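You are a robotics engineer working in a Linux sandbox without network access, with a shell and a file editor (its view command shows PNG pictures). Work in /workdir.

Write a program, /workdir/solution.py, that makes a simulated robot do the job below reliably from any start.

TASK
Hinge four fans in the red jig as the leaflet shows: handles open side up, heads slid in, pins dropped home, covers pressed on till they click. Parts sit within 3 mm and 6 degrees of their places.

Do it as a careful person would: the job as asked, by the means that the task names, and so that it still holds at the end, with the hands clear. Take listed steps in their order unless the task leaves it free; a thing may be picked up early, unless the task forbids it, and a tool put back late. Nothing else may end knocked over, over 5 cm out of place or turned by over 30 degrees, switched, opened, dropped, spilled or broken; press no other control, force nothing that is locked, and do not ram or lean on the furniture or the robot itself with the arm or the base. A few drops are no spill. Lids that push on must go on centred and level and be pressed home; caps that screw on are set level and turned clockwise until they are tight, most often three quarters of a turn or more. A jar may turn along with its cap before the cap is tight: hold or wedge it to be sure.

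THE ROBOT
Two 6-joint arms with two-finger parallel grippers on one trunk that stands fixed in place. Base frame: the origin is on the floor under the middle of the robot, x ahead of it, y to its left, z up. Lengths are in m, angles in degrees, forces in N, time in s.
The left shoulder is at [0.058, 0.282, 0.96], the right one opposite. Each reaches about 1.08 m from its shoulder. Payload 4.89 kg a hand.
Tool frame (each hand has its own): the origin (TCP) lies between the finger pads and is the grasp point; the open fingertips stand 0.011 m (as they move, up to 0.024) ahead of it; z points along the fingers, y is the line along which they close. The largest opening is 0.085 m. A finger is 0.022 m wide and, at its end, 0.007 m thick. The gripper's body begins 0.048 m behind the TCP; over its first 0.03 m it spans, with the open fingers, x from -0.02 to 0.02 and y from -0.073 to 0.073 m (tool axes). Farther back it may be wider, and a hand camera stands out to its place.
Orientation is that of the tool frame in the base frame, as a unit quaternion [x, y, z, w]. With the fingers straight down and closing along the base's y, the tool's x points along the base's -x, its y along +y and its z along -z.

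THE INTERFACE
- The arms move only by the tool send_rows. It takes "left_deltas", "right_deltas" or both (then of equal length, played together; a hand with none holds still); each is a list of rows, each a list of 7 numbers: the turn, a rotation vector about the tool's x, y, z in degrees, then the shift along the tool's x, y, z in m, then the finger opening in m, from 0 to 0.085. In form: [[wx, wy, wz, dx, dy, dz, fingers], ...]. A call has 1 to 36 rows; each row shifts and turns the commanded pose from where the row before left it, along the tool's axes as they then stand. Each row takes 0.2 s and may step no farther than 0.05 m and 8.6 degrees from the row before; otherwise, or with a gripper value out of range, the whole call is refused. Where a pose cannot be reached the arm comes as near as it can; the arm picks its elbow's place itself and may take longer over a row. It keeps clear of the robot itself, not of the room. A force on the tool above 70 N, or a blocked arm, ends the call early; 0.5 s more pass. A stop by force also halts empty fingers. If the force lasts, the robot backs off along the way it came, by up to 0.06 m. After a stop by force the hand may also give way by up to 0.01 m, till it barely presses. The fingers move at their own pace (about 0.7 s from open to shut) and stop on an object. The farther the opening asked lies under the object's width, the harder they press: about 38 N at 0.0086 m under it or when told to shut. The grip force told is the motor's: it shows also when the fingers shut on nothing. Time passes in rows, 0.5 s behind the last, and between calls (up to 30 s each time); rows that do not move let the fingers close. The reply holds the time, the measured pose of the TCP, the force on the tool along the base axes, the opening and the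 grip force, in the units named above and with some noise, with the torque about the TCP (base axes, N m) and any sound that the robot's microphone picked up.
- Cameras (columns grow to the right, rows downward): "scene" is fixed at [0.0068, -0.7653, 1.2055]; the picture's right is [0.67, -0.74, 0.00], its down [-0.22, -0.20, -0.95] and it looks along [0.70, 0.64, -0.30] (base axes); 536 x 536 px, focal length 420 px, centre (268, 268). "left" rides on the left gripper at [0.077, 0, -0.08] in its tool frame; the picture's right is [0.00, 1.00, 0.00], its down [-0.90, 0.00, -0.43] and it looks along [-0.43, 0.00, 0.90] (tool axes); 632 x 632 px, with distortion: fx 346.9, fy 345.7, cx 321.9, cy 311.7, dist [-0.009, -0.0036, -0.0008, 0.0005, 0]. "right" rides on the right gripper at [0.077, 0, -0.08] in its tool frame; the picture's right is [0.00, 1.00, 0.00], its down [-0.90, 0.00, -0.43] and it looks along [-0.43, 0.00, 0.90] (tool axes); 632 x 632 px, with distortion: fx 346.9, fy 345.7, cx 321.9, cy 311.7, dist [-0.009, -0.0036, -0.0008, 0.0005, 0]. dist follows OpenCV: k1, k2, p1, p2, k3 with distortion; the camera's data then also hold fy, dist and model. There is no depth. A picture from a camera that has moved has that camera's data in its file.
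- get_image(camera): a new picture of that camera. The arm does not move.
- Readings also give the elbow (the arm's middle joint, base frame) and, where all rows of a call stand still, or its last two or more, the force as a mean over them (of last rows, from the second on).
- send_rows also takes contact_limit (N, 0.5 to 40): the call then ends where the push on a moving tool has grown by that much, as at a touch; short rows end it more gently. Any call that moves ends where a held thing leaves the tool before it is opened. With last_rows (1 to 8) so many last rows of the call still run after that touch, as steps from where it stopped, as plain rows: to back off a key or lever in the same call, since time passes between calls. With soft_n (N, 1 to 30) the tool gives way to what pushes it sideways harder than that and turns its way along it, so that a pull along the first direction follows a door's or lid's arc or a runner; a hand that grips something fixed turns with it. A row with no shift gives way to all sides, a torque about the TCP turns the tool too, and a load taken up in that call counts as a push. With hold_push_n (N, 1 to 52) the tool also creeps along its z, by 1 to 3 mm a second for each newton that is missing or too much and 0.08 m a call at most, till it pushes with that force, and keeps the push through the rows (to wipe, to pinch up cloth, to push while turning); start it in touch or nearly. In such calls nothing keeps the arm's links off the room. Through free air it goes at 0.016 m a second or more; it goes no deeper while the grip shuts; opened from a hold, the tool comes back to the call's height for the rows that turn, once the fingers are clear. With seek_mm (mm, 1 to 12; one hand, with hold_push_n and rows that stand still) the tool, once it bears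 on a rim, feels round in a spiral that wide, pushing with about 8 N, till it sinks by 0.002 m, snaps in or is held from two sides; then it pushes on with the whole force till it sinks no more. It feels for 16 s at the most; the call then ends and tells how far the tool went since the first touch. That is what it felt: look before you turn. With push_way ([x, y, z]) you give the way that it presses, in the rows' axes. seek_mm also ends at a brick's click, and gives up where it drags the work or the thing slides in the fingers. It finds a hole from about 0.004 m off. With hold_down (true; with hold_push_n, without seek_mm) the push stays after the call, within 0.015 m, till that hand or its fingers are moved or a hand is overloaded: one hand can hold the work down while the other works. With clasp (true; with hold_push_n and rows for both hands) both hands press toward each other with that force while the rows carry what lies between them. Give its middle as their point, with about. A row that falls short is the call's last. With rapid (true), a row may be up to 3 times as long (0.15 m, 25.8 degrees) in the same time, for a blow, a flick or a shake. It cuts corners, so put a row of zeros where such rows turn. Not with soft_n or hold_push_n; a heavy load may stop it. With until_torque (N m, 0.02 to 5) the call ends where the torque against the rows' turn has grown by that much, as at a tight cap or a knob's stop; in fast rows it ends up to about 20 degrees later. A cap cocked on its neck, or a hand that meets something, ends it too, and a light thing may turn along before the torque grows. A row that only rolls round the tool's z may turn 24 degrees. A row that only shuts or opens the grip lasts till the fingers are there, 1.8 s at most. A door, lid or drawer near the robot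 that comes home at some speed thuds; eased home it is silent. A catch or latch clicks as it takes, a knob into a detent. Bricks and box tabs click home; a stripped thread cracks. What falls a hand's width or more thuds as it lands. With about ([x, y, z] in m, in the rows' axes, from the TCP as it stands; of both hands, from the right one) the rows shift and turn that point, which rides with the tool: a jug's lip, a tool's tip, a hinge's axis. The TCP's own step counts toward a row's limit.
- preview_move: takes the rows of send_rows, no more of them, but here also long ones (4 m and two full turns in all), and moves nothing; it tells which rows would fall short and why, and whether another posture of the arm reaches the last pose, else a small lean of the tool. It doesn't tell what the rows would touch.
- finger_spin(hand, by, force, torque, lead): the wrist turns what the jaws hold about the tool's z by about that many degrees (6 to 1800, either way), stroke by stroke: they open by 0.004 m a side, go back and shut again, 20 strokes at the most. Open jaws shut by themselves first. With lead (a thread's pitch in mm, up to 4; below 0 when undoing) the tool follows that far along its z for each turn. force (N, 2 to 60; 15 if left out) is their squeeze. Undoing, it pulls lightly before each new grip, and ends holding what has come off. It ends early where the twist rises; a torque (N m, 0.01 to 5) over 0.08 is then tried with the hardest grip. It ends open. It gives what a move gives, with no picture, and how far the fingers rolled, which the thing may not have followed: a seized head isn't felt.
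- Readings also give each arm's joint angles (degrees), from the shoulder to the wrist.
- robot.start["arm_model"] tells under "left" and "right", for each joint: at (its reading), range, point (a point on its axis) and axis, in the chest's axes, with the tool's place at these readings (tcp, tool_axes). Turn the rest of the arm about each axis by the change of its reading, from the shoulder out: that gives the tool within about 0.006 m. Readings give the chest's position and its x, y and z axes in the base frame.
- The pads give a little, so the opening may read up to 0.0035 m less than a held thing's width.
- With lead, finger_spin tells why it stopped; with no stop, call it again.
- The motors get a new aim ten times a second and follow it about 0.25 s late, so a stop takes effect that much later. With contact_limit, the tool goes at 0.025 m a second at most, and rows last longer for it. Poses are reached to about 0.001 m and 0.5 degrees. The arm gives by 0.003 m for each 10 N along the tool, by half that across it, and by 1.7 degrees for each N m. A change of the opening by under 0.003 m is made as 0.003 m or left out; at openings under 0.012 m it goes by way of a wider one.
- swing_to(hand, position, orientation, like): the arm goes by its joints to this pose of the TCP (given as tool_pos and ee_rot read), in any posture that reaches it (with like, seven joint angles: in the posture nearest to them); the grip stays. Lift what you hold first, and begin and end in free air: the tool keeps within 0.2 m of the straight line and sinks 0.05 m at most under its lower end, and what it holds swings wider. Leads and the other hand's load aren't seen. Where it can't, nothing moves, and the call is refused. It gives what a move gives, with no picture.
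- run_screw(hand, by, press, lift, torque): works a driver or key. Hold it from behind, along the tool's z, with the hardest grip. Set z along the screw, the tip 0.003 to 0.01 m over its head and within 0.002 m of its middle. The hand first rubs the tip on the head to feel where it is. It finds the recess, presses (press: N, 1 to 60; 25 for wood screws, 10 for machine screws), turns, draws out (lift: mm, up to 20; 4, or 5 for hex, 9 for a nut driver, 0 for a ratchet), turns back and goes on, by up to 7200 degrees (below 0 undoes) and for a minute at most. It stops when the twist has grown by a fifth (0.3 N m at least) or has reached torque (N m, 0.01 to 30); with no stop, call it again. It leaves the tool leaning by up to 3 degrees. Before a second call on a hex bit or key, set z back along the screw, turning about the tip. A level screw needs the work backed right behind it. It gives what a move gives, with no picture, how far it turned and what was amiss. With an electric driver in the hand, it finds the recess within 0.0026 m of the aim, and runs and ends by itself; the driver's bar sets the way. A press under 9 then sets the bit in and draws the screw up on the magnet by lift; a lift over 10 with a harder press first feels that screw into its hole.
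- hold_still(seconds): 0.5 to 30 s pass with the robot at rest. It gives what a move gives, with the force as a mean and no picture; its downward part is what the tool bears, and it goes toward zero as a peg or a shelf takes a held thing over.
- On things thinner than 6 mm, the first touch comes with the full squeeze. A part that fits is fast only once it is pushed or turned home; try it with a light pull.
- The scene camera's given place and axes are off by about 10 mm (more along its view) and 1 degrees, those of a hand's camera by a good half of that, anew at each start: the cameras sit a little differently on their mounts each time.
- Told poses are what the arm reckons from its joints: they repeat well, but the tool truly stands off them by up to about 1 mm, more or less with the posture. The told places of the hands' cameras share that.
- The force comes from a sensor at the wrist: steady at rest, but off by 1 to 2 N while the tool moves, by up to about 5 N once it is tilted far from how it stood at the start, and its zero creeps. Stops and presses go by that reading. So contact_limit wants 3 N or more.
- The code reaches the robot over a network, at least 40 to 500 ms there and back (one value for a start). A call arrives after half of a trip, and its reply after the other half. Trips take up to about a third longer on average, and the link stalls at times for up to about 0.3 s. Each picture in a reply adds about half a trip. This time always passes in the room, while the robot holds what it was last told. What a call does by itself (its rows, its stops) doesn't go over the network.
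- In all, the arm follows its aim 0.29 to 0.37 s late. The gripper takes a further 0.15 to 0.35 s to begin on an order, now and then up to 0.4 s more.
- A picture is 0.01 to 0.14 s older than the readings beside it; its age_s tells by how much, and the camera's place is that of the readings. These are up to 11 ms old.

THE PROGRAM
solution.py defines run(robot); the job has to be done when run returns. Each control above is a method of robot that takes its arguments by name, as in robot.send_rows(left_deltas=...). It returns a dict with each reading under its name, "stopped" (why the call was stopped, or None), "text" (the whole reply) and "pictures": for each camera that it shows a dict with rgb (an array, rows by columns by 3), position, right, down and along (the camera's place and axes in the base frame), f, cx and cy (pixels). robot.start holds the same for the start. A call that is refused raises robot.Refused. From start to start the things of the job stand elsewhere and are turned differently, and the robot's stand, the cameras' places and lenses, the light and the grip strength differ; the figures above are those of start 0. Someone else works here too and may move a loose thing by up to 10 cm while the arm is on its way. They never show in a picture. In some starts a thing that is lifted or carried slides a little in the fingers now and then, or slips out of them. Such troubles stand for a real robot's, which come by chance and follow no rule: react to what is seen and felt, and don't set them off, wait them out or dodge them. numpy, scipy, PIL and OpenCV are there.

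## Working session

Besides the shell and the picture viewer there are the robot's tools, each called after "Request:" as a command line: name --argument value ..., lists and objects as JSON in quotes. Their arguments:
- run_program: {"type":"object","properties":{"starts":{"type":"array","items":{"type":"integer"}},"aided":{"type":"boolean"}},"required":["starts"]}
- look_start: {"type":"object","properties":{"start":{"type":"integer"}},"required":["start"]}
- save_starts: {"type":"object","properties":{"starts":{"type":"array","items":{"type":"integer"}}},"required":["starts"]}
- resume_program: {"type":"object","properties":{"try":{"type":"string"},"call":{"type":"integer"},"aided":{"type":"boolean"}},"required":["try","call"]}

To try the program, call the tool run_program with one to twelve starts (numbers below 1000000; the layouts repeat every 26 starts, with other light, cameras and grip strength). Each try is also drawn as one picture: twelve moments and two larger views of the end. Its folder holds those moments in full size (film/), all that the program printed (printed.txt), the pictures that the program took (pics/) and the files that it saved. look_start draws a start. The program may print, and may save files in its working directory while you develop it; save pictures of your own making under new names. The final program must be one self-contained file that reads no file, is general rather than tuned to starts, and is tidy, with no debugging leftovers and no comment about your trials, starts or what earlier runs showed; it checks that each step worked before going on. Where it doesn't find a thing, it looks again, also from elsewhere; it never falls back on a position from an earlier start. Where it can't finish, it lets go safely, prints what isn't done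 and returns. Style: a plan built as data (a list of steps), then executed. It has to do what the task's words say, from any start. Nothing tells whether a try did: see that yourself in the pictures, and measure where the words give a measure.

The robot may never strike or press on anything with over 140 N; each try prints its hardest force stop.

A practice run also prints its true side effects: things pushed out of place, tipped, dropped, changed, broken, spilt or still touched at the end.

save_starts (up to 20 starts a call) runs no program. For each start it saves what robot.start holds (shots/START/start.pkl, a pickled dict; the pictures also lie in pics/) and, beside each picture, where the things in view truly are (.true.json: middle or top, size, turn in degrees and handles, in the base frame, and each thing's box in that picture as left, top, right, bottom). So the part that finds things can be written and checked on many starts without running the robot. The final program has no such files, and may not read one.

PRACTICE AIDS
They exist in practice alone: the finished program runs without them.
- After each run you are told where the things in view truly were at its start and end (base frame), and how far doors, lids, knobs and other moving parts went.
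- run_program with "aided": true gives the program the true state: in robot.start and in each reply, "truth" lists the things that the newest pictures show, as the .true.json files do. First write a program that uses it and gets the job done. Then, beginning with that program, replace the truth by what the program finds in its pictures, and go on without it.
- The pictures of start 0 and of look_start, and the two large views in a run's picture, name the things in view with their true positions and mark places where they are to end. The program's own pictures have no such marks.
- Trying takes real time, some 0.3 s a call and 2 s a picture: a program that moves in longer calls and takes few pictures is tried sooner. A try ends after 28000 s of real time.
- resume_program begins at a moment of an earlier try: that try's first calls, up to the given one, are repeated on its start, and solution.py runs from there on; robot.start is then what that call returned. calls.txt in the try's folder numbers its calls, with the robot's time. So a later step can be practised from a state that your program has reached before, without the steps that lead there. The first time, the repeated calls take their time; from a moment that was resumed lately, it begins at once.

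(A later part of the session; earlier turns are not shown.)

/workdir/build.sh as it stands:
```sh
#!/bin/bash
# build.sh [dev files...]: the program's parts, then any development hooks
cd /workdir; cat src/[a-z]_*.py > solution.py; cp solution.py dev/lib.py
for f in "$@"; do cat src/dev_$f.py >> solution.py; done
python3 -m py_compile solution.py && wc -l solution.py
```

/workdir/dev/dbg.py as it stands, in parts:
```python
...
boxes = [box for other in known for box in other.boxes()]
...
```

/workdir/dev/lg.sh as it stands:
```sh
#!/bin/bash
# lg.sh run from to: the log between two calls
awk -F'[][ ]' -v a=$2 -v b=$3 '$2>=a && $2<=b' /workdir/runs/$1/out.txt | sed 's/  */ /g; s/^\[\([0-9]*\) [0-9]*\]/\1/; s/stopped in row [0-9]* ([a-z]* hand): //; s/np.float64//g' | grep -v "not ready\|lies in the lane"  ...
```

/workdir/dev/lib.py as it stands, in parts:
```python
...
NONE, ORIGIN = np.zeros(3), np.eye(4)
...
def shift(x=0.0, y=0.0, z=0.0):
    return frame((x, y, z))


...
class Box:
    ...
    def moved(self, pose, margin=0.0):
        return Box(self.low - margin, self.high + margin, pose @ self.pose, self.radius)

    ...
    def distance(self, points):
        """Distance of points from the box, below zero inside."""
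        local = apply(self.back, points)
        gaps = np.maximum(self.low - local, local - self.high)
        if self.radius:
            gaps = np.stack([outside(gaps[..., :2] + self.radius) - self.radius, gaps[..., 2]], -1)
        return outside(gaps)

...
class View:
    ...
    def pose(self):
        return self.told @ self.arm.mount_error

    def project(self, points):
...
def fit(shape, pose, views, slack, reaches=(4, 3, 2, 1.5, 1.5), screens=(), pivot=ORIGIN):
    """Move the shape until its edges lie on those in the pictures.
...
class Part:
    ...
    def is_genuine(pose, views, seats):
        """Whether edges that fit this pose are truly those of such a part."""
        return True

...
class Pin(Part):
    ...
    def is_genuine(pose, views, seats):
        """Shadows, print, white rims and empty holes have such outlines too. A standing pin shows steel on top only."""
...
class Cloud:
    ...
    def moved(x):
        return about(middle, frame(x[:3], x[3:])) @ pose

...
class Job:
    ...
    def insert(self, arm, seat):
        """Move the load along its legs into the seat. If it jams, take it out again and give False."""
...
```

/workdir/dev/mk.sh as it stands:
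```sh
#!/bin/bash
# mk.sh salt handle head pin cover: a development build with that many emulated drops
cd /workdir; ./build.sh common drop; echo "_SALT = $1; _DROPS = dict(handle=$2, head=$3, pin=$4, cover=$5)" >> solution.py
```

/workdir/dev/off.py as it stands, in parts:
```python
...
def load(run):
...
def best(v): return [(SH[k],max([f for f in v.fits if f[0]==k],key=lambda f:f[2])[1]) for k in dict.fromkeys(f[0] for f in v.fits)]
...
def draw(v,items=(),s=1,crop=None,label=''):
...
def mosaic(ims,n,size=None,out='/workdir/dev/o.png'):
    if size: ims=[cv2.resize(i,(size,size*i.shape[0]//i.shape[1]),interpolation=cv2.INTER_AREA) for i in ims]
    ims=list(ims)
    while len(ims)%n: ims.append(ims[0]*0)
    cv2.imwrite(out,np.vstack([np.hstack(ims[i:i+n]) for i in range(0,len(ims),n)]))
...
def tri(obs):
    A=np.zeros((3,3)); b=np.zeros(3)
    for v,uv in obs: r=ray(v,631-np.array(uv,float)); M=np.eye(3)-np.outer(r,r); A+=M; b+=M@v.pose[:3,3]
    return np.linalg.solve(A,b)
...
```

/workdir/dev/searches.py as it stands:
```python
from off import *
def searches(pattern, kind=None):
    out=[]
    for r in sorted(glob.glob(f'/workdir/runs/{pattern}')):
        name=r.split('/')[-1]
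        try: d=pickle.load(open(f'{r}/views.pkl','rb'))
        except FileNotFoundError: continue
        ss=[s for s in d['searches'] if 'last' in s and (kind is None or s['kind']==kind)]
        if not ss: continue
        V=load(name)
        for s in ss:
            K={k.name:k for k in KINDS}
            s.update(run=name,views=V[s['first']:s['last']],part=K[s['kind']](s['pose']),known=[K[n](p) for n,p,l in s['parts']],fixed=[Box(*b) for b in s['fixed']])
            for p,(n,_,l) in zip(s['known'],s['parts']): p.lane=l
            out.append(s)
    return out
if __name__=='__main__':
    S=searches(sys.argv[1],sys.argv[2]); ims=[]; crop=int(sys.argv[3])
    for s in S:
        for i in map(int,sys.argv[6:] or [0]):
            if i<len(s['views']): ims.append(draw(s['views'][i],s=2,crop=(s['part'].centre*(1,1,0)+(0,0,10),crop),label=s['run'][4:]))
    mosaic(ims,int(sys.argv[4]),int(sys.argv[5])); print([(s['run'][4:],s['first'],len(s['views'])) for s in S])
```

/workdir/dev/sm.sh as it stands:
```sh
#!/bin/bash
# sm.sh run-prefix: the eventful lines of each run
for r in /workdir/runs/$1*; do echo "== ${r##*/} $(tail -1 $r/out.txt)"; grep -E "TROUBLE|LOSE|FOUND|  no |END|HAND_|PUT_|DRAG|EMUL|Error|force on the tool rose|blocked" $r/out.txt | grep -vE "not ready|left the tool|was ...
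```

```bash
cd /workdir; W=170 N=8 dev/lg.sh 032_start27 200 214; cd dev; python3 - <<'E'
from off import *
V=load('032_start27')
ims=[draw(V[n],[],s=2,crop=((-90,30,15),250)) for n in (64,65,66,67,68,69)]
mosaic(ims,3,500)
E
```

```text
201 see handle v62 [ -0.4 -134.6 14.9 -0. -0. -0. ] d [-0.39 0.09 0.08 0. 0.02 -0.04] sc 0.99 75
201 see head v62 [ 87.9 -139.3 34.1 0. -0. 0.1] d [-0.52 -0.08 -0.05 0.06 0.02 0.05] sc 0.96 56
201 STEP mount pin 135.0
201 grip pin right cost 1.4 at [-119.7 -7.7 35.9 -0.3 0.4 -0. ] start 0.0 10.0 hold 8 0.0 lean 8
203 see pin v63 [-119.8 -7.8 36. -0.1 0.3 -0. ] d [-0.07 -0.12 0.04 0.21 -0.07 0. ] sc 0.58 100
208 load pin v64 d [-0. -0.13 0.35 -0.81 0. 0.01] sc [0.77, 0.75] w 6.7
209 EMULATED DROP pin
210 right STOP the held thing left the tool at [-86.41 45.88 59.39] F [ 0.3 -0.2 0. ] w 0.0
```

View /workdir/dev/o.png

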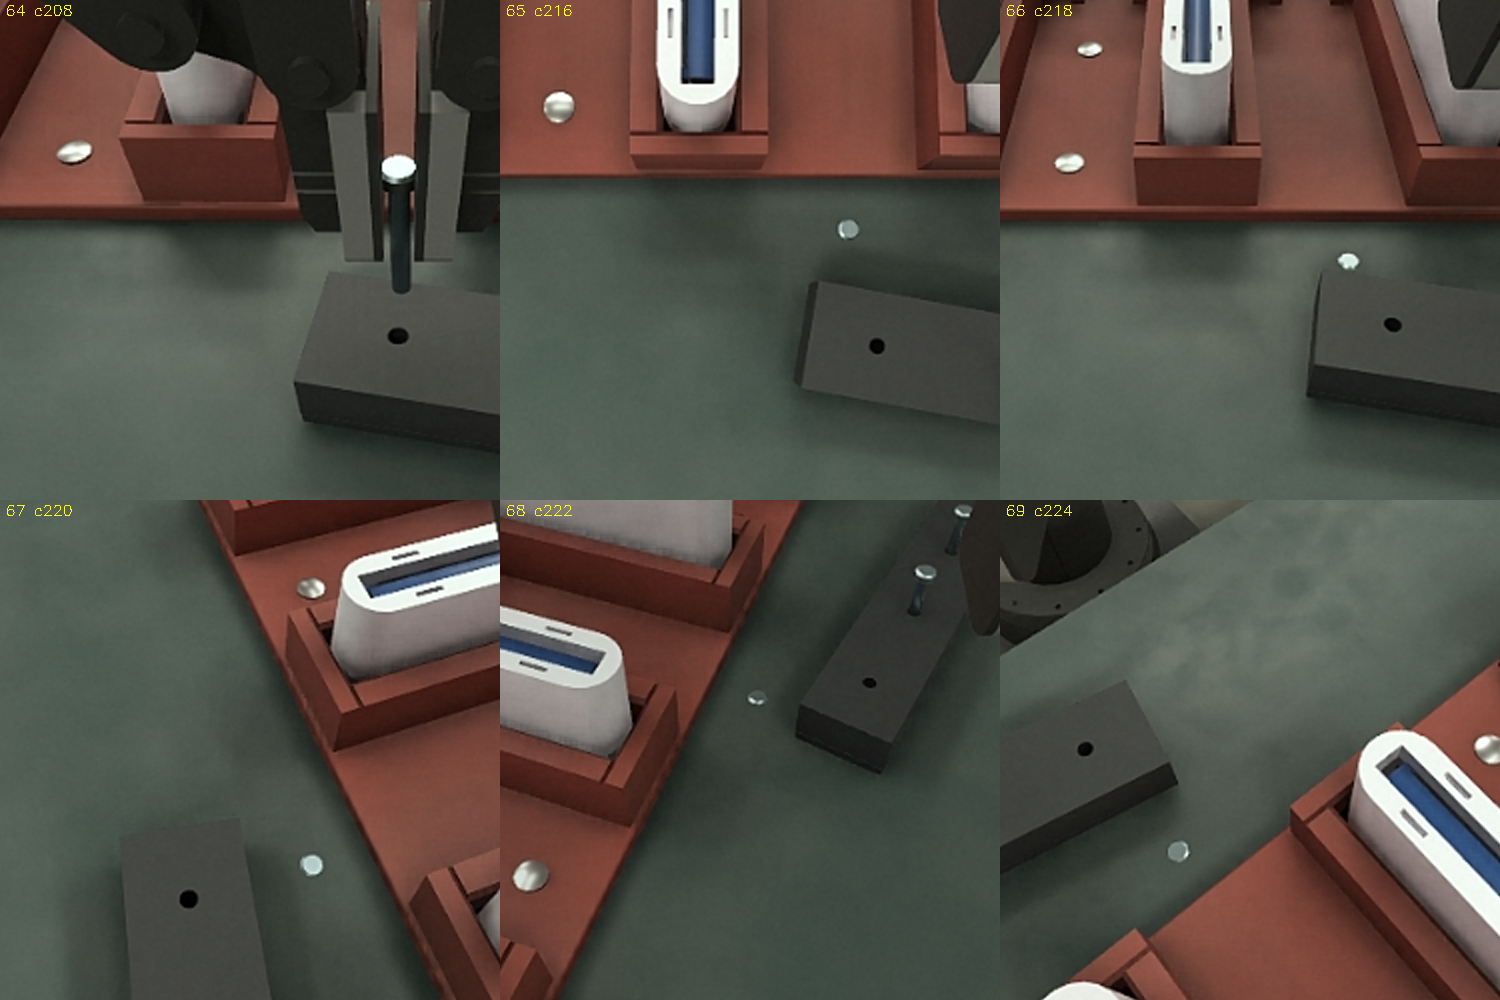

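```bash
cd /workdir/dev; python3 - <<'E'
from searches import *
s=[s for s in searches('032_start27','pin') if s['first']==65][0]; V=s['views']
obs=[]
for v,(u,w) in zip(V,((348,229),(348,261),(312,365),(257,197),(178,351))):
    c=np.clip(v.project(np.array((-90,30,15.))),125,632-125); x,y=(c-125).astype(int)
    obs.append((v,(631-(x+249.5-u/2),631-(y+249.5-w/2))))
p=tri(obs); print(p)
kind=Pin; boxes=[b for k in s['known'] for b in k.boxes()]
screens=[b.moved(ORIGIN,o) for some,o in ((boxes,.5),(s['fixed'],-.6)) for b in some if b.distance(s['target'])<200]
for shape in (Pin.outline,Pin.shape):
    f=fit(shape,shift(*p),V,(3,3,3,.1,.1,.1),(2,1.5),screens); print(f.pose[:3,3],f.score,f.count,Pin.is_genuine(f.pose,V,[]))
mosaic([draw(v,[(Pin.outline,f.pose)],s=4,crop=(p-10*Z,90)) for v in V],5,360)
E
python3 dbg.py 032_start27 pin 65 2>&1 | head -9; python3 - <<'E'
import sys; sys.path.insert(0,'/workdir/dev')
from searches import *
s=[s for s in searches('032_start27','pin') if s['first']==65][0]; V=s['views']
mosaic([draw(v,[],s=4,crop=((-86,3,20),90)) for v in V],5,360)
E
```

```text
[-82.73  -3.91  -0.12]
[-82.68  -3.79  -0.06] 0.9259259259259259 108 True
[-82.82  -3.79   0.24] 0.8662790697674418 172 True
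[-87   2  31  -7  10  95] -> [-86   2  26  -4  12  95] 0.15 323 -82 False
[-87   2  31  -5 -11 -22] -> [-85   1  24  -7 -12 -22] 0.13 371 -99 False
[ -85    1   25   13    3 -178] -> [ -85    1   24   11    8 -177] 0.13 370 -100 False
[-87 -13  24 -23   5 170] -> [-89 -12  23 -21  10 167] 0.13 307 -83 False
[ -88  -12   24    6   21 -103] -> [ -88  -10   26    9   13 -105] 0.11 337 -99 False
[-85  -1  20  -4  -9 -29] -> [-85   0  18  -7 -11 -29] 0.09 368 -113 False
[-85  -1  20  -2   9 108] -> [-85   0  19  -2  14 108] 0.1 368 -109 False
[-85   0  20  -8   7  74] -> [-87   1  20 -12  10  74] 0.11 358 -104 False
[-85  46  49   0   0   0] -> [-84  47  49  -1   5   0] 0.08 372 -121 False
```

View /workdir/dev/o.png

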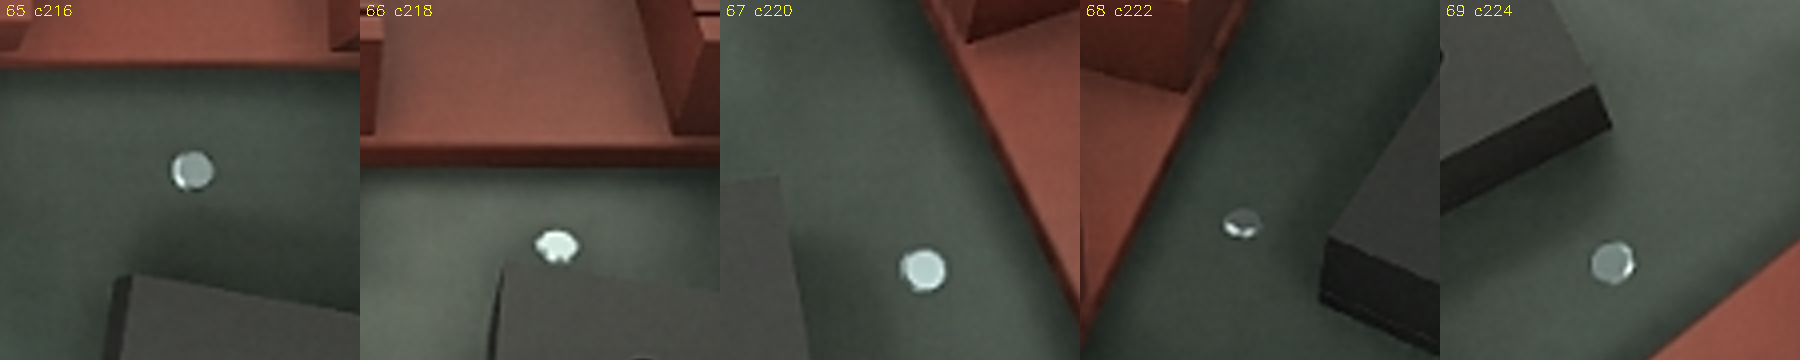

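```bash
cd /workdir; dev/mk.sh 13 0.6 0.6 0 0.6
```

```text
2206 solution.py
```

Request:
run_program --starts '[31,32,33,34]'

```text
start 31: the program ran to its end; ended at 1250 s after 529 calls; force stops 0; side effects: none; picture: runs/033_start31/film.png
truly, at the start (base frame, m): open fan handle middle [0.889, 0.073, 0.779], turned 7.0 degrees; loose fan head middle [0.726, -0.44, 0.792], turned 6.0 degrees; hinge pin middle [0.665, -0.122, 0.78], turned -87.0 degrees; open fan handle middle [0.879, 0.249, 0.779], turned -33.0 degrees; loose fan head middle [0.85, -0.427, 0.792], turned 6.0 degrees; hinge pin middle [0.667, -0.162, 0.78], turned -87.0 degrees; open fan handle middle [0.889, 0.134, 0.779], turned -3.0 degrees; loose fan head middle [0.735, -0.53, 0.792], turned 6.0 degrees; hinge pin middle [0.669, -0.202, 0.78], turned -87.0 degrees; open fan handle middle [1.032, 0.227, 0.779], turned 112.0 degrees; loose fan head middle [0.86, -0.516, 0.792], turned 6.0 degrees; hinge pin middle [0.671, -0.242, 0.78], turned -87.0 degrees; grey handle cover middle [0.754, 0.103, 0.774], turned 2.0 degrees; grey handle cover middle [0.752, 0.154, 0.774], turned 3.0 degrees; grey handle cover middle [0.75, 0.205, 0.774], turned 3.0 degrees; grey handle cover middle [0.748, 0.256, 0.774], turned 1.0 degrees
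truly, at the end (base frame, m): open fan handle middle [0.809, -0.305, 0.794], turned 0.0 degrees; loose fan head middle [0.886, -0.13, 0.794], turned 1.0 degrees; open fan handle middle [0.809, -0.125, 0.794], turned 0.0 degrees; loose fan head middle [0.886, -0.04, 0.794], turned 0.0 degrees; open fan handle middle [0.809, -0.216, 0.794], turned 0.0 degrees; loose fan head middle [0.886, -0.31, 0.794], turned 0.0 degrees; open fan handle middle [0.809, -0.035, 0.794], turned 0.0 degrees; loose fan head middle [0.886, -0.22, 0.794], turned 0.0 degrees; grey handle cover middle [0.809, -0.305, 0.814], turned 0.0 degrees; grey handle cover middle [0.809, -0.216, 0.814], turned 0.0 degrees; grey handle cover middle [0.809, -0.125, 0.814], turned 0.0 degrees; grey handle cover middle [0.809, -0.035, 0.814], turned 1.0 degrees; spray bottle middle [0.82, 0.45, 0.895], turned -90.0 degrees
truly, parts that move: kitchen scale tare button slides from 0 (shut) to 2 (open) mm: -0 at the start, -0 to -0 on the way, -0 at the end; spray bottle trigger turns from 0 (shut) to 20 (open) degrees: -0 at the start, -0 to -0 on the way, -0 at the end

start 32: the program ran to its end; ended at 1627 s after 625 calls; force stops 0; side effects: none; picture: runs/033_start32/film.png
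truly, at the start (base frame, m): open fan handle middle [0.842, -0.011, 0.779], turned -144.0 degrees; loose fan head middle [0.792, -0.524, 0.792], turned 1.0 degrees; hinge pin middle [0.652, -0.195, 0.78], turned -94.0 degrees; open fan handle middle [0.869, 0.078, 0.779], turned 16.0 degrees; loose fan head middle [0.917, -0.522, 0.792], turned 1.0 degrees; hinge pin middle [0.649, -0.235, 0.78], turned -94.0 degrees; open fan handle middle [0.673, 0.191, 0.779], turned -154.0 degrees; loose fan head middle [0.793, -0.614, 0.792], turned 1.0 degrees; hinge pin middle [0.646, -0.275, 0.78], turned -94.0 degrees; open fan handle middle [0.863, 0.208, 0.779], turned 70.0 degrees; loose fan head middle [0.918, -0.612, 0.792], turned 1.0 degrees; hinge pin middle [0.643, -0.315, 0.78], turned -94.0 degrees; grey handle cover middle [0.691, -0.043, 0.774], turned 9.0 degrees; grey handle cover middle [0.683, 0.007, 0.774], turned 9.0 degrees; grey handle cover middle [0.675, 0.058, 0.774], turned 9.0 degrees; grey handle cover middle [0.667, 0.108, 0.774], turned 8.0 degrees
truly, at the end (base frame, m): open fan handle middle [0.759, -0.405, 0.794], turned 0.0 degrees; loose fan head middle [0.836, -0.14, 0.794], turned 0.0 degrees; hinge pin middle [0.804, -0.136, 0.797], turned -109.0 degrees; open fan handle middle [0.759, -0.315, 0.794], turned 0.0 degrees; loose fan head middle [0.836, -0.23, 0.794], turned 0.0 degrees; hinge pin middle [0.805, -0.226, 0.797], turned -102.0 degrees; open fan handle middle [0.759, -0.225, 0.794], turned 0.0 degrees; loose fan head middle [0.836, -0.319, 0.794], turned 0.0 degrees; open fan handle middle [0.759, -0.136, 0.794], turned 0.0 degrees; loose fan head middle [0.836, -0.41, 0.794], turned -1.0 degrees; grey handle cover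 middle [0.759, -0.315, 0.814], turned 0.0 degrees; grey handle cover middle [0.759, -0.225, 0.814], turned 0.0 degrees; grey handle cover middle [0.759, -0.405, 0.814], turned 0.0 degrees; grey handle cover middle [0.759, -0.136, 0.814], turned 1.0 degrees; spray bottle middle [0.77, 0.35, 0.895], turned -90.0 degrees; pin block middle [0.648, -0.255, 0.769], turned -94.0 degrees
truly, parts that move: kitchen scale tare button slides from 0 (shut) to 2 (open) mm: -0 at the start, -0 to -0 on the way, -0 at the end; spray bottle trigger turns from 0 (shut) to 20 (open) degrees: -0 at the start, -0 to -0 on the way, -0 at the end

start 33: the program ran to its end; ended at 1495 s after 583 calls; force stops 0; side effects: none; picture: runs/033_start33/film.png
truly, at the start (base frame, m): open fan handle middle [0.831, 0.053, 0.779], turned -17.0 degrees; loose fan head middle [0.756, -0.426, 0.792], turned -6.0 degrees; hinge pin middle [0.656, -0.144, 0.78], turned -96.0 degrees; open fan handle middle [0.903, 0.117, 0.779], turned -1.0 degrees; loose fan head middle [0.88, -0.44, 0.792], turned -6.0 degrees; hinge pin middle [0.651, -0.184, 0.78], turned -96.0 degrees; open fan handle middle [0.897, 0.184, 0.779], turned 4.0 degrees; loose fan head middle [0.746, -0.516, 0.792], turned -6.0 degrees; hinge pin middle [0.647, -0.223, 0.78], turned -96.0 degrees; open fan handle middle [0.81, 0.286, 0.779], turned -94.0 degrees; loose fan head middle [0.87, -0.529, 0.792], turned -6.0 degrees; hinge pin middle [0.642, -0.263, 0.78], turned -96.0 degrees; grey handle cover middle [0.686, 0.11, 0.774], turned -2.0 degrees; grey handle cover middle [0.687, 0.161, 0.774], turned -2.0 degrees; grey handle cover middle [0.689, 0.212, 0.774], turned -2.0 degrees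; grey handle cover middle [0.691, 0.263, 0.774], turned -3.0 degrees
truly, at the end (base frame, m): open fan handle middle [0.759, -0.305, 0.794], turned 0.0 degrees; loose fan head middle [0.836, -0.039, 0.794], turned 0.0 degrees; open fan handle middle [0.759, -0.215, 0.794], turned 0.0 degrees; loose fan head middle [0.836, -0.129, 0.794], turned 0.0 degrees; open fan handle middle [0.759, -0.125, 0.794], turned 0.0 degrees; loose fan head middle [0.836, -0.22, 0.794], turned -1.0 degrees; open fan handle middle [0.759, -0.035, 0.794], turned 0.0 degrees; loose fan head middle [0.836, -0.309, 0.794], turned 0.0 degrees; grey handle cover middle [0.759, -0.305, 0.814], turned 0.0 degrees; grey handle cover middle [0.759, -0.215, 0.814], turned 0.0 degrees; grey handle cover middle [0.759, -0.125, 0.814], turned 0.0 degrees; grey handle cover middle [0.759, -0.035, 0.814], turned 0.0 degrees; spray bottle middle [0.77, 0.45, 0.895], turned -90.0 degrees
truly, parts that move: kitchen scale tare button slides from 0 (shut) to 2 (open) mm: -0 at the start, -0 to -0 on the way, -0 at the end; spray bottle trigger turns from 0 (shut) to 20 (open) degrees: -0 at the start, -0 to -0 on the way, -0 at the end

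start 34: the program ran to its end; ended at 3615 s after 965 calls; force stops 0; side effects: none; picture: runs/033_start34/film.png
truly, at the start (base frame, m): open fan handle middle [0.976, 0.23, 0.779], turned 57.0 degrees; loose fan head middle [0.712, -0.399, 0.792], turned 1.0 degrees; hinge pin middle [0.652, -0.095, 0.78], turned -98.0 degrees; open fan handle middle [0.811, 0.121, 0.779], turned -16.0 degrees; loose fan head middle [0.837, -0.397, 0.792], turned 1.0 degrees; hinge pin middle [0.646, -0.134, 0.78], turned -98.0 degrees; open fan handle middle [0.841, 0.201, 0.779], turned 11.0 degrees; loose fan head middle [0.713, -0.489, 0.792], turned 1.0 degrees; hinge pin middle [0.641, -0.174, 0.78], turned -98.0 degrees; open fan handle middle [0.862, 0.277, 0.779], turned -25.0 degrees; loose fan head middle [0.838, -0.487, 0.792], turned 1.0 degrees; hinge pin middle [0.635, -0.214, 0.78], turned -98.0 degrees; grey handle cover middle [0.671, 0.11, 0.774], turned 2.0 degrees; grey handle cover middle [0.669, 0.161, 0.774], turned 3.0 degrees; grey handle cover middle [0.667, 0.212, 0.774], turned 3.0 degrees; grey handle cover middle [0.664, 0.263, 0.774], turned 1.0 degrees
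truly, at the end (base frame, m): open fan handle middle [0.759, -0.075, 0.794], turned 0.0 degrees; loose fan head middle [0.835, -0.605, 0.784], turned 107.0 degrees; open fan handle middle [0.788, -0.479, 0.774], turned -2.0 degrees; loose fan head middle [0.836, -0.259, 0.794], turned 0.0 degrees; open fan handle middle [0.759, -0.255, 0.794], turned 0.0 degrees; loose fan head middle [0.836, -0.08, 0.794], turned 1.0 degrees; hinge pin middle [0.641, -0.174, 0.78], turned -98.0 degrees; open fan handle middle [0.759, -0.165, 0.794], turned 0.0 degrees; loose fan head middle [0.836, -0.17, 0.794], turned 1.0 degrees; grey handle cover middle [0.759, -0.255, 0.814], turned 0.0 degrees; grey handle cover middle [0.759, -0.165, 0.814], turned 0.0 degrees; grey handle cover middle [0.759, -0.075, 0.814], turned 0.0 degrees; grey handle cover middle [0.664, 0.263, 0.774], turned 1.0 degrees; spray bottle middle [0.77, 0.5, 0.895], turned -90.0 degrees
truly, parts that move: kitchen scale tare button slides from 0 (shut) to 2 (open) mm: -0 at the start, -0 to -0 on the way, -0 at the end; spray bottle trigger turns from 0 (shut) to 20 (open) degrees: -0 at the start, -0 to -0 on the way, -0 at the end; carton flap turns from 0 (shut) to 150 (open) degrees: 100 at the start, 100 to 100 on the way, 100 at the end; carton flap turns from 0 (shut) to 150 (open) degrees: 100 at the start, 100 to 100 on the way, 100 at the end; carton flap turns from 0 (shut) to 150 (open) degrees: 100 at the start, 100 to 100 on the way, 100 at the end
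Not done: mount Handle 135.0 - no loose handle is within reach
Not done: mount Head 135.0 - the lane is not ready for it
Not done: mount Pin 135.0 - the lane is not ready for it
Not done: press_home Pin 135.0 - the lane is not ready for it
Not done: mount Cover 135.0 - the lane is not ready for it
Not done: press_home Cover 135.0 - the lane is not ready for it
```

```bash
cd /workdir; N=30 dev/sm.sh 033 | grep -v "END ('spot"
```

```text
== 033_start31 [529 1250] RESULT 32 of 32
62 DROP handle
76 FOUND handle v27-31 [ 0. 76. 15.] [ -0.1 137.5 27.3 0.3 -0. 89.8]
100 DROP handle
114 FOUND handle v38-42 [ 1. 230. 15.] [ 25. 248.4 -0.1 -0. -0.1 -69.1]
138 DROP handle
154 LOSE cover None [-53.1 269.5 16.7 0. -0. 7. ] is not where it was (0.18, 142)
154 FOUND handle v49-53 [ 1. 192. 15.] [ 12.7 253.4 -0.5 -0. -0. -87.5]
154 FOUND cover v49-53 [ 1. 192. 15.] [-53.3 255.2 9.1 177.7 -9.4 20.2]
165 FOUND cover v54-58 [-54. 255. 15.] [-53. 255.5 9.2 176.9 -9.2 20.1]
254 DROP head
268 FOUND head v81-85 [ 120. -139. 15.] [ 119.8 -157.1 41.6 -108. 0.7 4.7]
370 END ('meeting', (19.4)) [-20.2 218.5 164.8 146.4 80.9 47.9]
370 HAND_OVER
371 DROP cover
386 FOUND cover v108-112 [-27. 226. 15.] [-62.5 206.1 0.1 179.8 0.1 28.8]
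394 END ('meeting', (19.2)) [-20.6 218.7 164.8 141.7 77.9 25.3]
394 HAND_OVER
432 DROP cover
447 FOUND cover v122-126 [ -1. 170. 15.] [ -4.3 234.8 6.5 3.5 2.8 85.1]
458 FOUND cover v127-131 [ -4. 235. 15.] [ -4.4 234.8 6.7 3.4 2.9 85. ]
== 033_start32 [625 1627] RESULT 32 of 32
78 DROP handle
80 PUT_DOWN
96 FOUND handle v31-35 [ 20. 263. 15.] [ 17.8 299.6 -0.3 -0. 0.1 90.3]
124 DROP handle
141 LOSE cover None [-83.9 327.6 16.7 0. 0. 9.2] is not where it was (0.3, 150)
141 FOUND handle v42-46 [-52. 377. 15.] [-39.8 410.9 9.9 89.2 0.2 117.3]
141 FOUND cover v42-46 [-52. 377. 15.] [-85.6 314.8 16.7 -0.1 0.2 -13.8]
151 FOUND cover v47-51 [-86. 315. 15.] [-85.9 314.7 16.7 0.7 0. -13.7]
160 END ('meeting', (17.5)) [ -6.5 212.2 153. 47.3 25.5 -141.6]
160 HAND_OVER
221 DROP head
235 FOUND head v69-73 [ 120. -215. 15.] [ 168.2 -252.7 32.6 -0.6 0. 0.3]
245 FOUND head v74-78 [ 168. -253. 15.] [ 168.2 -252.7 32.4 -0.4 0.2 0.3]
268 DROP head
270 PUT_DOWN
283 FOUND head v85-89 [113. -49. 15.] [115.6 -48.8 38.5 12.7 0.1 -0. ]
306 DROP head
320 FOUND head v96-100 [ 148. -288. 15.] [ 169.4 -337.9 32.6 0.2 0.2 2. ]
420 DROP cover
435 FOUND cover v123-127 [-0. 94. 15.] [ -3.4 187.7 31.1 -5.9 -30.7 -77.3]
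445 FOUND cover v128-132 [ -3. 187. 15.] [ -3.5 187.8 31.2 -5.2 -30.8 -77.3]
477 DROP cover
495 FOUND cover v139-143 [-48. 230. 15.] [-69.4 230.1 16.7 1.8 0. 16. ]
527 DROP cover
544 FOUND cover v150-154 [ -0. 230. 15.] [ -4.3 238.3 -0.2 179.5 -0.2 67.5]
552 END ('meeting', (18.4)) [ -19.6 218.6 164.8 -110. 72.9 177.7]
552 HAND_OVER
586 DROP cover
601 FOUND cover v164-168 [ -0. 110. 15.] [ -4.6 164.9 40.1 -0.2 -42.1 -90.9]
== 033_start33 [583 1495] RESULT 32 of 32
62 DROP handle
76 FOUND handle v27-31 [ 0. 44. 15.] [ -0.2 111.7 27.4 0.1 0.1 -89.8]
86 FOUND handle v32-36 [ -0. 112. 15.] [ -0.2 111.7 27.5 0.2 0. -89.8]
111 DROP handle
129 FOUND handle v43-47 [-1. 14. 15.] [ -1.6 78.1 27.6 0.2 0.1 -90.3]
139 FOUND handle v48-52 [-2. 78. 15.] [ -1.8 78. 27.5 0.2 -0. -90.3]
163 DROP handle
177 FOUND handle v59-63 [ 82. 307. 15.] [115.9 339.7 -0.3 -0. -0. 11.1]
229 DROP head
243 LOSE head None [ 132.4 -271.4 32.3 -0.1 -0.1 -7.1] is not where it was (0.2, 413)
243 FOUND head v77-81 [ 121. -157. 15.] [ 108.9 -205. 33.8 25.5 -33.1 -9.5]
243 FOUND head v77-81 [ 121. -157. 15.] [ 130.9 -292.7 31.9 0.1 -0. -2.5]
253 FOUND head v82-86 [ 131. -293. 15.] [ 131.3 -293. 32.2 -0.2 -0.2 -2.9]
269 DRAG plan ('right', ([ 118.7, -280.8, 83.9, -15. , 0. , 60. ]), ([80., 3., 0.]), True, (-11.7)) 2.8
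273 LOSE head None [ 211.2 -289.5 32.2 -0.2 -0.2 -2.9] had to be moved into the open (0.93, 57)
273 TROUBLE the head had to be moved into the open
283 FOUND head v91-95 [ 211. -290. 15.] [ 129.5 -293.2 32.4 0.2 14.5 -9.6]
293 FOUND head v96-100 [ 130. -293. 15.] [ 129.7 -293.4 32.3 -0.3 14.3 -9.8]
293 DRAG plan ('right', ([ 110.6, -290.7, 83.4, 15. , 0. , -60. ]), ([80., -3., 0.]), True, (-2.5)) 3.9
297 LOSE head None [ 209.6 -296.9 32.3 -0.3 14.3 -9.8] had to be moved into the open (0.84, 462)
297 TROUBLE the head had to be moved into the open
307 FOUND head v101-105 [ 210. -297. 15.] [ 204.6 -298.1 28.6 -179.8 25.3 179.6]
314 END ('meeting', (23.0)) [-20. 220. 165. -99.6 77.8 24.2]
314 HAND_OVER
315 DROP head
329 FOUND head v108-112 [ 82. -18. 15.] [115.2 -44.3 34. 179.1 36. -90.2]
337 END ('meeting', (22.8)) [-20. 220. 165. -99.6 77.8 24.2]
337 HAND_OVER
474 DROP cover
== 033_start34 [965 3615] RESULT 26 of 32
61 DROP handle
75 FOUND handle v27-31 [ 1. 96. 15.] [ -0.3 157.5 26.1 -0.6 -27.9 -88.5]
85 FOUND handle v32-36 [ -0. 167. 15.] [ -0.2 157.4 26.1 -0.8 -28. -88.6]
97 TROUBLE the handle is not to be seen in the fingers
98 PUT_DOWN
112 LOSE head None [ -34.8 -368.2 32.5 0.1 0.6 1.1] is not where it was (0.08, 534)
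112 LOSE head None [ -36.5 -278.8 32.8 -0.2 0.7 0.6] is not where it was (0.12, 477)
112 no handle v40-44 [ 13. -440. 15.] 
112 FOUND head v40-44 [ 13. -440. 15.] [ -37.9 -534.2 28.4 -0.4 0.1 8.4]
112 no head v40-44 [ 13. -440. 15.] 
112 no handle v40-44 [ 13. -440. 15.] 
112 no head v40-44 [ 13. -440. 15.] 
122 no handle v45-49 [ -38. -534. 15.] 
122 FOUND head v45-49 [ -38. -534. 15.] [ -38. -534.1 28.3 -0.1 0.2 8.5]
122 no head v45-49 [ -38. -534. 15.] 
122 no handle v45-49 [ -38. -534. 15.] 
122 no head v45-49 [ -38. -534. 15.] 
132 no handle v50-54 [ -50. -500. 15.] 
132 no head v50-54 [ -50. -500. 15.] 
132 no handle v50-54 [ -50. -500. 15.] 
132 no head v50-54 [ -50. -500. 15.] 
142 no handle v55-59 [ 200. -500. 15.] 
142 no head v55-59 [ 200. -500. 15.] 
142 no handle v55-59 [ 200. -500. 15.] 
142 no head v55-59 [ 200. -500. 15.] 
152 no handle v60-64 [ -50. -250. 15.] 
152 no head v60-64 [ -50. -250. 15.] 
152 no handle v60-64 [ -50. -250. 15.] 
152 no head v60-64 [ -50. -250. 15.] 
162 no handle v65-69 [ 200. -250. 15.] 
```

```bash
cd /workdir; W=190 N=30 dev/lg.sh 033_start34 85 104; grep -E "FOUND|DRAG|TROUBLE" runs/033_start34/out.txt | sed 's/  */ /g' | cut -c1-140 | uniq -f2 -c | sed -n 6,24p; cd dev; python3 - <<'E'
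from off import *
V=load('033_start34')
ims=[draw(V[n],best(V[n]),s=1) for n in (37,38,39,40,41,45)]
mosaic(ims,3,520)
E
```

```text
85 FOUND handle v32-36 [ -0. 167. 15.] [ -0.2 157.4 26.1 -0.8 -28. -88.6]
85 grip handle right cost 1.3 at [ -0.2 157.4 26.1 -0.8 -28. -88.6] start 0.0 10.0 hold 50 0.0 lean 4
88 see handle v37 [ -0.4 157.4 26.3 -0.8 -28. -88.5] d [ 0.13 -0.19 0.18 0.02 0. 0.03] sc 0.98 106
93 load handle v38 d [ 0. 0.31 0.02 -0.49 -0.03 0.22] sc [1.0, 1.0] w 20.6
97 TROUBLE the handle is not to be seen in the fingers
98 PUT_DOWN
100 right STOP touch at [ 19.1 -440.65 69.76] F [-0.3 -0.7 2.9] w 20.6
100 LOSE handle None [ 12.6 -440.6 23.7 -0.3 -0. 0.1] was let go (0.98, 106)
102 STEP mount handle -135.0
102 SEARCH handle [ 12.6 -440.6 23.7 -0.3 -0. 0.1] from v 40
      1 [122 327] FOUND head v45-49 [ -38. -534. 15.] [ -38. -534.1 28.3 -0.1 0.2 8.5]
     14 [496 2129] TROUBLE no loose handle is within reach
     14 [496 2129] TROUBLE the lane is not ready for it
      1 [503 2170] TROUBLE the head did not come between the fingers
      1 [513 2191] FOUND head v222-226 [ -38. -534. 15.] [ -38.2 -534.4 28.2 -0. 0.5 9.4]
      1 [519 2233] TROUBLE the head did not come between the fingers
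      1 [529 2254] FOUND head v228-232 [ -38. -534. 15.] [ -38.2 -534.4 28.3 -0.1 0.4 9.5]
      1 [535 2296] TROUBLE the head did not come between the fingers
      1 [545 2317] FOUND head v234-238 [ -38. -534. 15.] [ -38.9 -535. 28.1 0. 0.4 11.6]
      1 [545 2317] DRAG plan ('right', array([ -52.2, -503.5, 81.9, 0. , 0. , 0. ]), array([-8., -3., 0.]), True, np.float64(-29.5)) 3.0
      1 [549 2361] TROUBLE the head had to be moved into the open
      1 [559 2382] FOUND head v239-243 [ -47. -538. 15.] [ -51.3 -537.5 28.4 0. -25. 11.5]
      1 [565 2422] TROUBLE the head did not come between the fingers
      1 [575 2446] FOUND head v245-249 [ -52. -538. 15.] [ -50.7 -537.7 28.5 -0.2 -25. 9.3]
      1 [581 2485] TROUBLE the head did not come between the fingers
      1 [591 2509] FOUND head v251-255 [ -51. -537. 15.] [ -50.8 -537.6 28.4 -0. -25. 9.3]
      1 [597 2548] TROUBLE the head did not come between the fingers
      1 [607 2573] FOUND head v257-261 [ -51. -537. 15.] [ -50.7 -537.7 28.6 0.1 -25. 9.4]
      1 [607 2573] DRAG plan ('right', array([-114.7, -540.5, 25.4, 0. , 0. , 0. ]), array([9., 0., 0.]), False, np.float64(-26.1)) 3.3
```

View /workdir/dev/o.png

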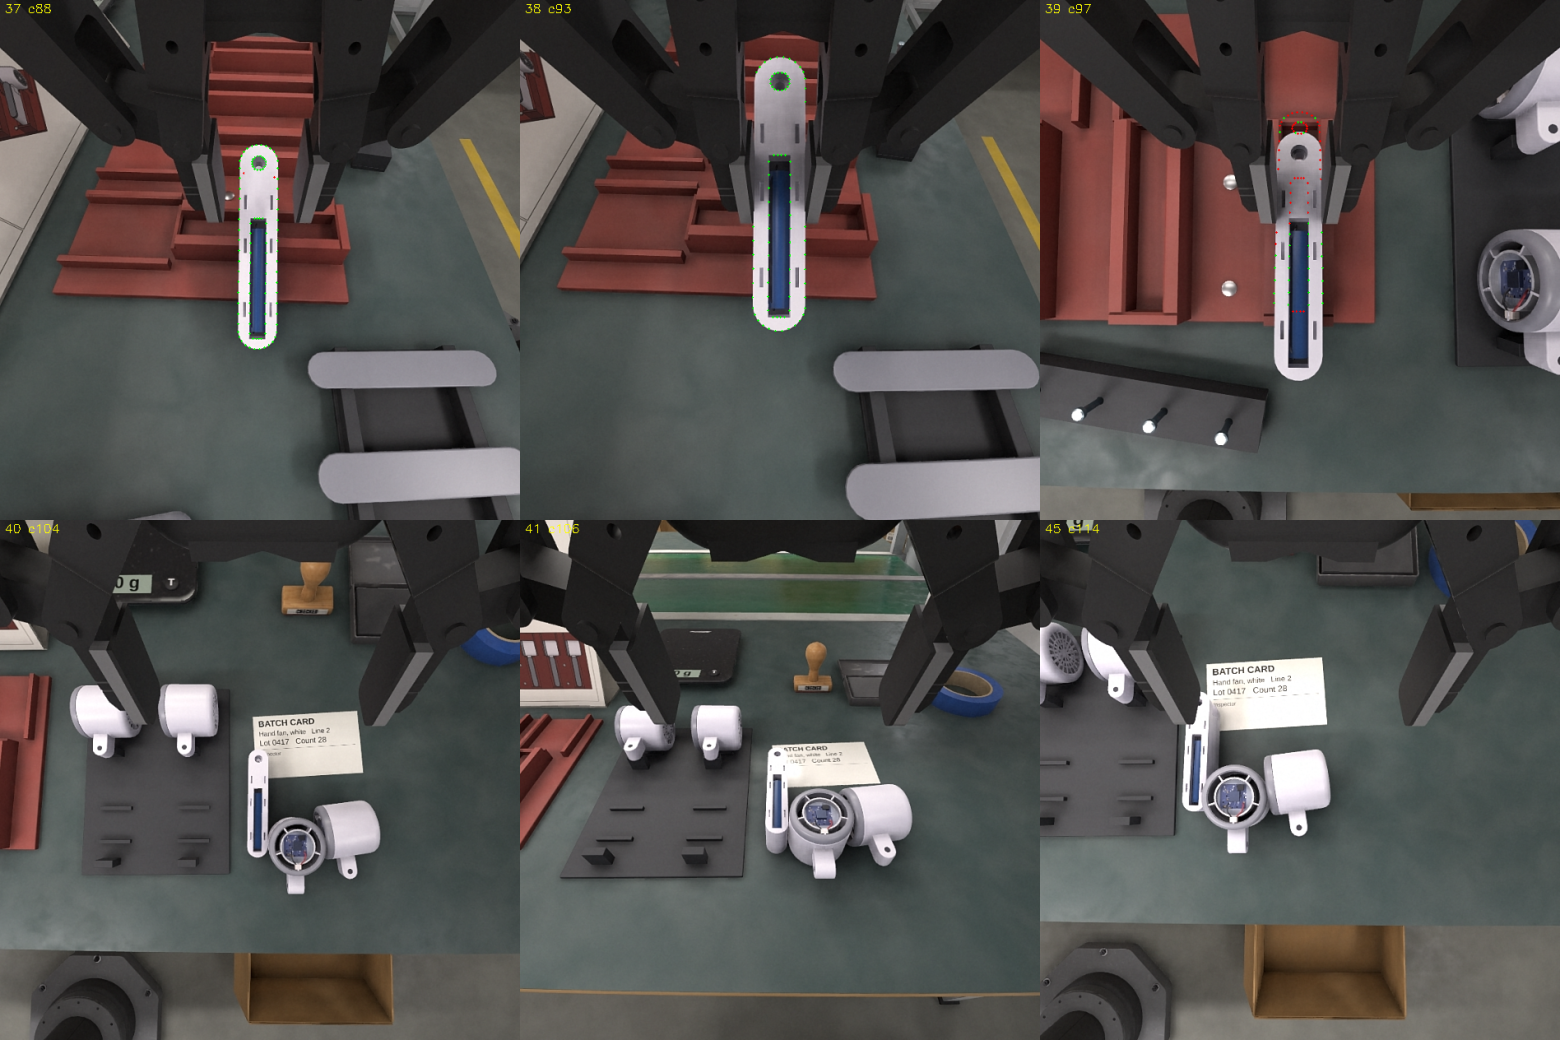

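```bash
cd /workdir; ls; wc -l src/*; cat build.sh; cat dev/mk.sh; cat dev/sm.sh; cat dev/lg.sh
```

```text
__pycache__
build.sh
dev
pics
runs
shots
solution.py
src
src_019
src_021
src_025
src_031
src_v1
start0
   181 src/a_geometry.py
   213 src/b_shapes.py
   213 src/c_vision.py
   212 src/d_arm.py
   100 src/dev_common.py
    31 src/dev_drop.py
    14 src/dev_gather.py
   339 src/e_parts.py
   191 src/f_find.py
   228 src/g_moves.py
   462 src/h_job.py
    36 src/i_run.py
  2220 total
#!/bin/bash
# build.sh [dev files...]: the program's parts, then any development hooks
cd /workdir; cat src/[a-z]_*.py > solution.py; cp solution.py dev/lib.py
for f in "$@"; do cat src/dev_$f.py >> solution.py; done
python3 -m py_compile solution.py && wc -l solution.py
#!/bin/bash
# mk.sh salt handle head pin cover: a development build with that many emulated drops
cd /workdir; ./build.sh common drop; echo "_SALT = $1; _DROPS = dict(handle=$2, head=$3, pin=$4, cover=$5)" >> solution.py
#!/bin/bash
# sm.sh run-prefix: the eventful lines of each run
for r in /workdir/runs/$1*; do echo "== ${r##*/} $(tail -1 $r/out.txt)"; grep -E "TROUBLE|LOSE|FOUND|  no |END|HAND_|PUT_|DRAG|EMUL|Error|force on the tool rose|blocked" $r/out.txt | grep -vE "not ready|left the tool|was let go|lies in the lane|come up with|^.*TROUBLE the .* (between|drawn|not where|go home)" | sed 's/  */ /g; s/np.float64//g; s/array//g; s/^\[\([0-9]*\) [0-9]*\]/\1/; s/EMULATED //' | uniq | cut -c1-${W:-130} | head -${N:-40}; done
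#!/bin/bash
# lg.sh run from to: the log between two calls
awk -F'[][ ]' -v a=$2 -v b=$3 '$2>=a && $2<=b' /workdir/runs/$1/out.txt | sed 's/  */ /g; s/^\[\([0-9]*\) [0-9]*\]/\1/; s/stopped in row [0-9]* ([a-z]* hand): //; s/np.float64//g' | grep -v "not ready\|lies in the lane" | cut -c1-${W:-150} | head -${N:-40}
```

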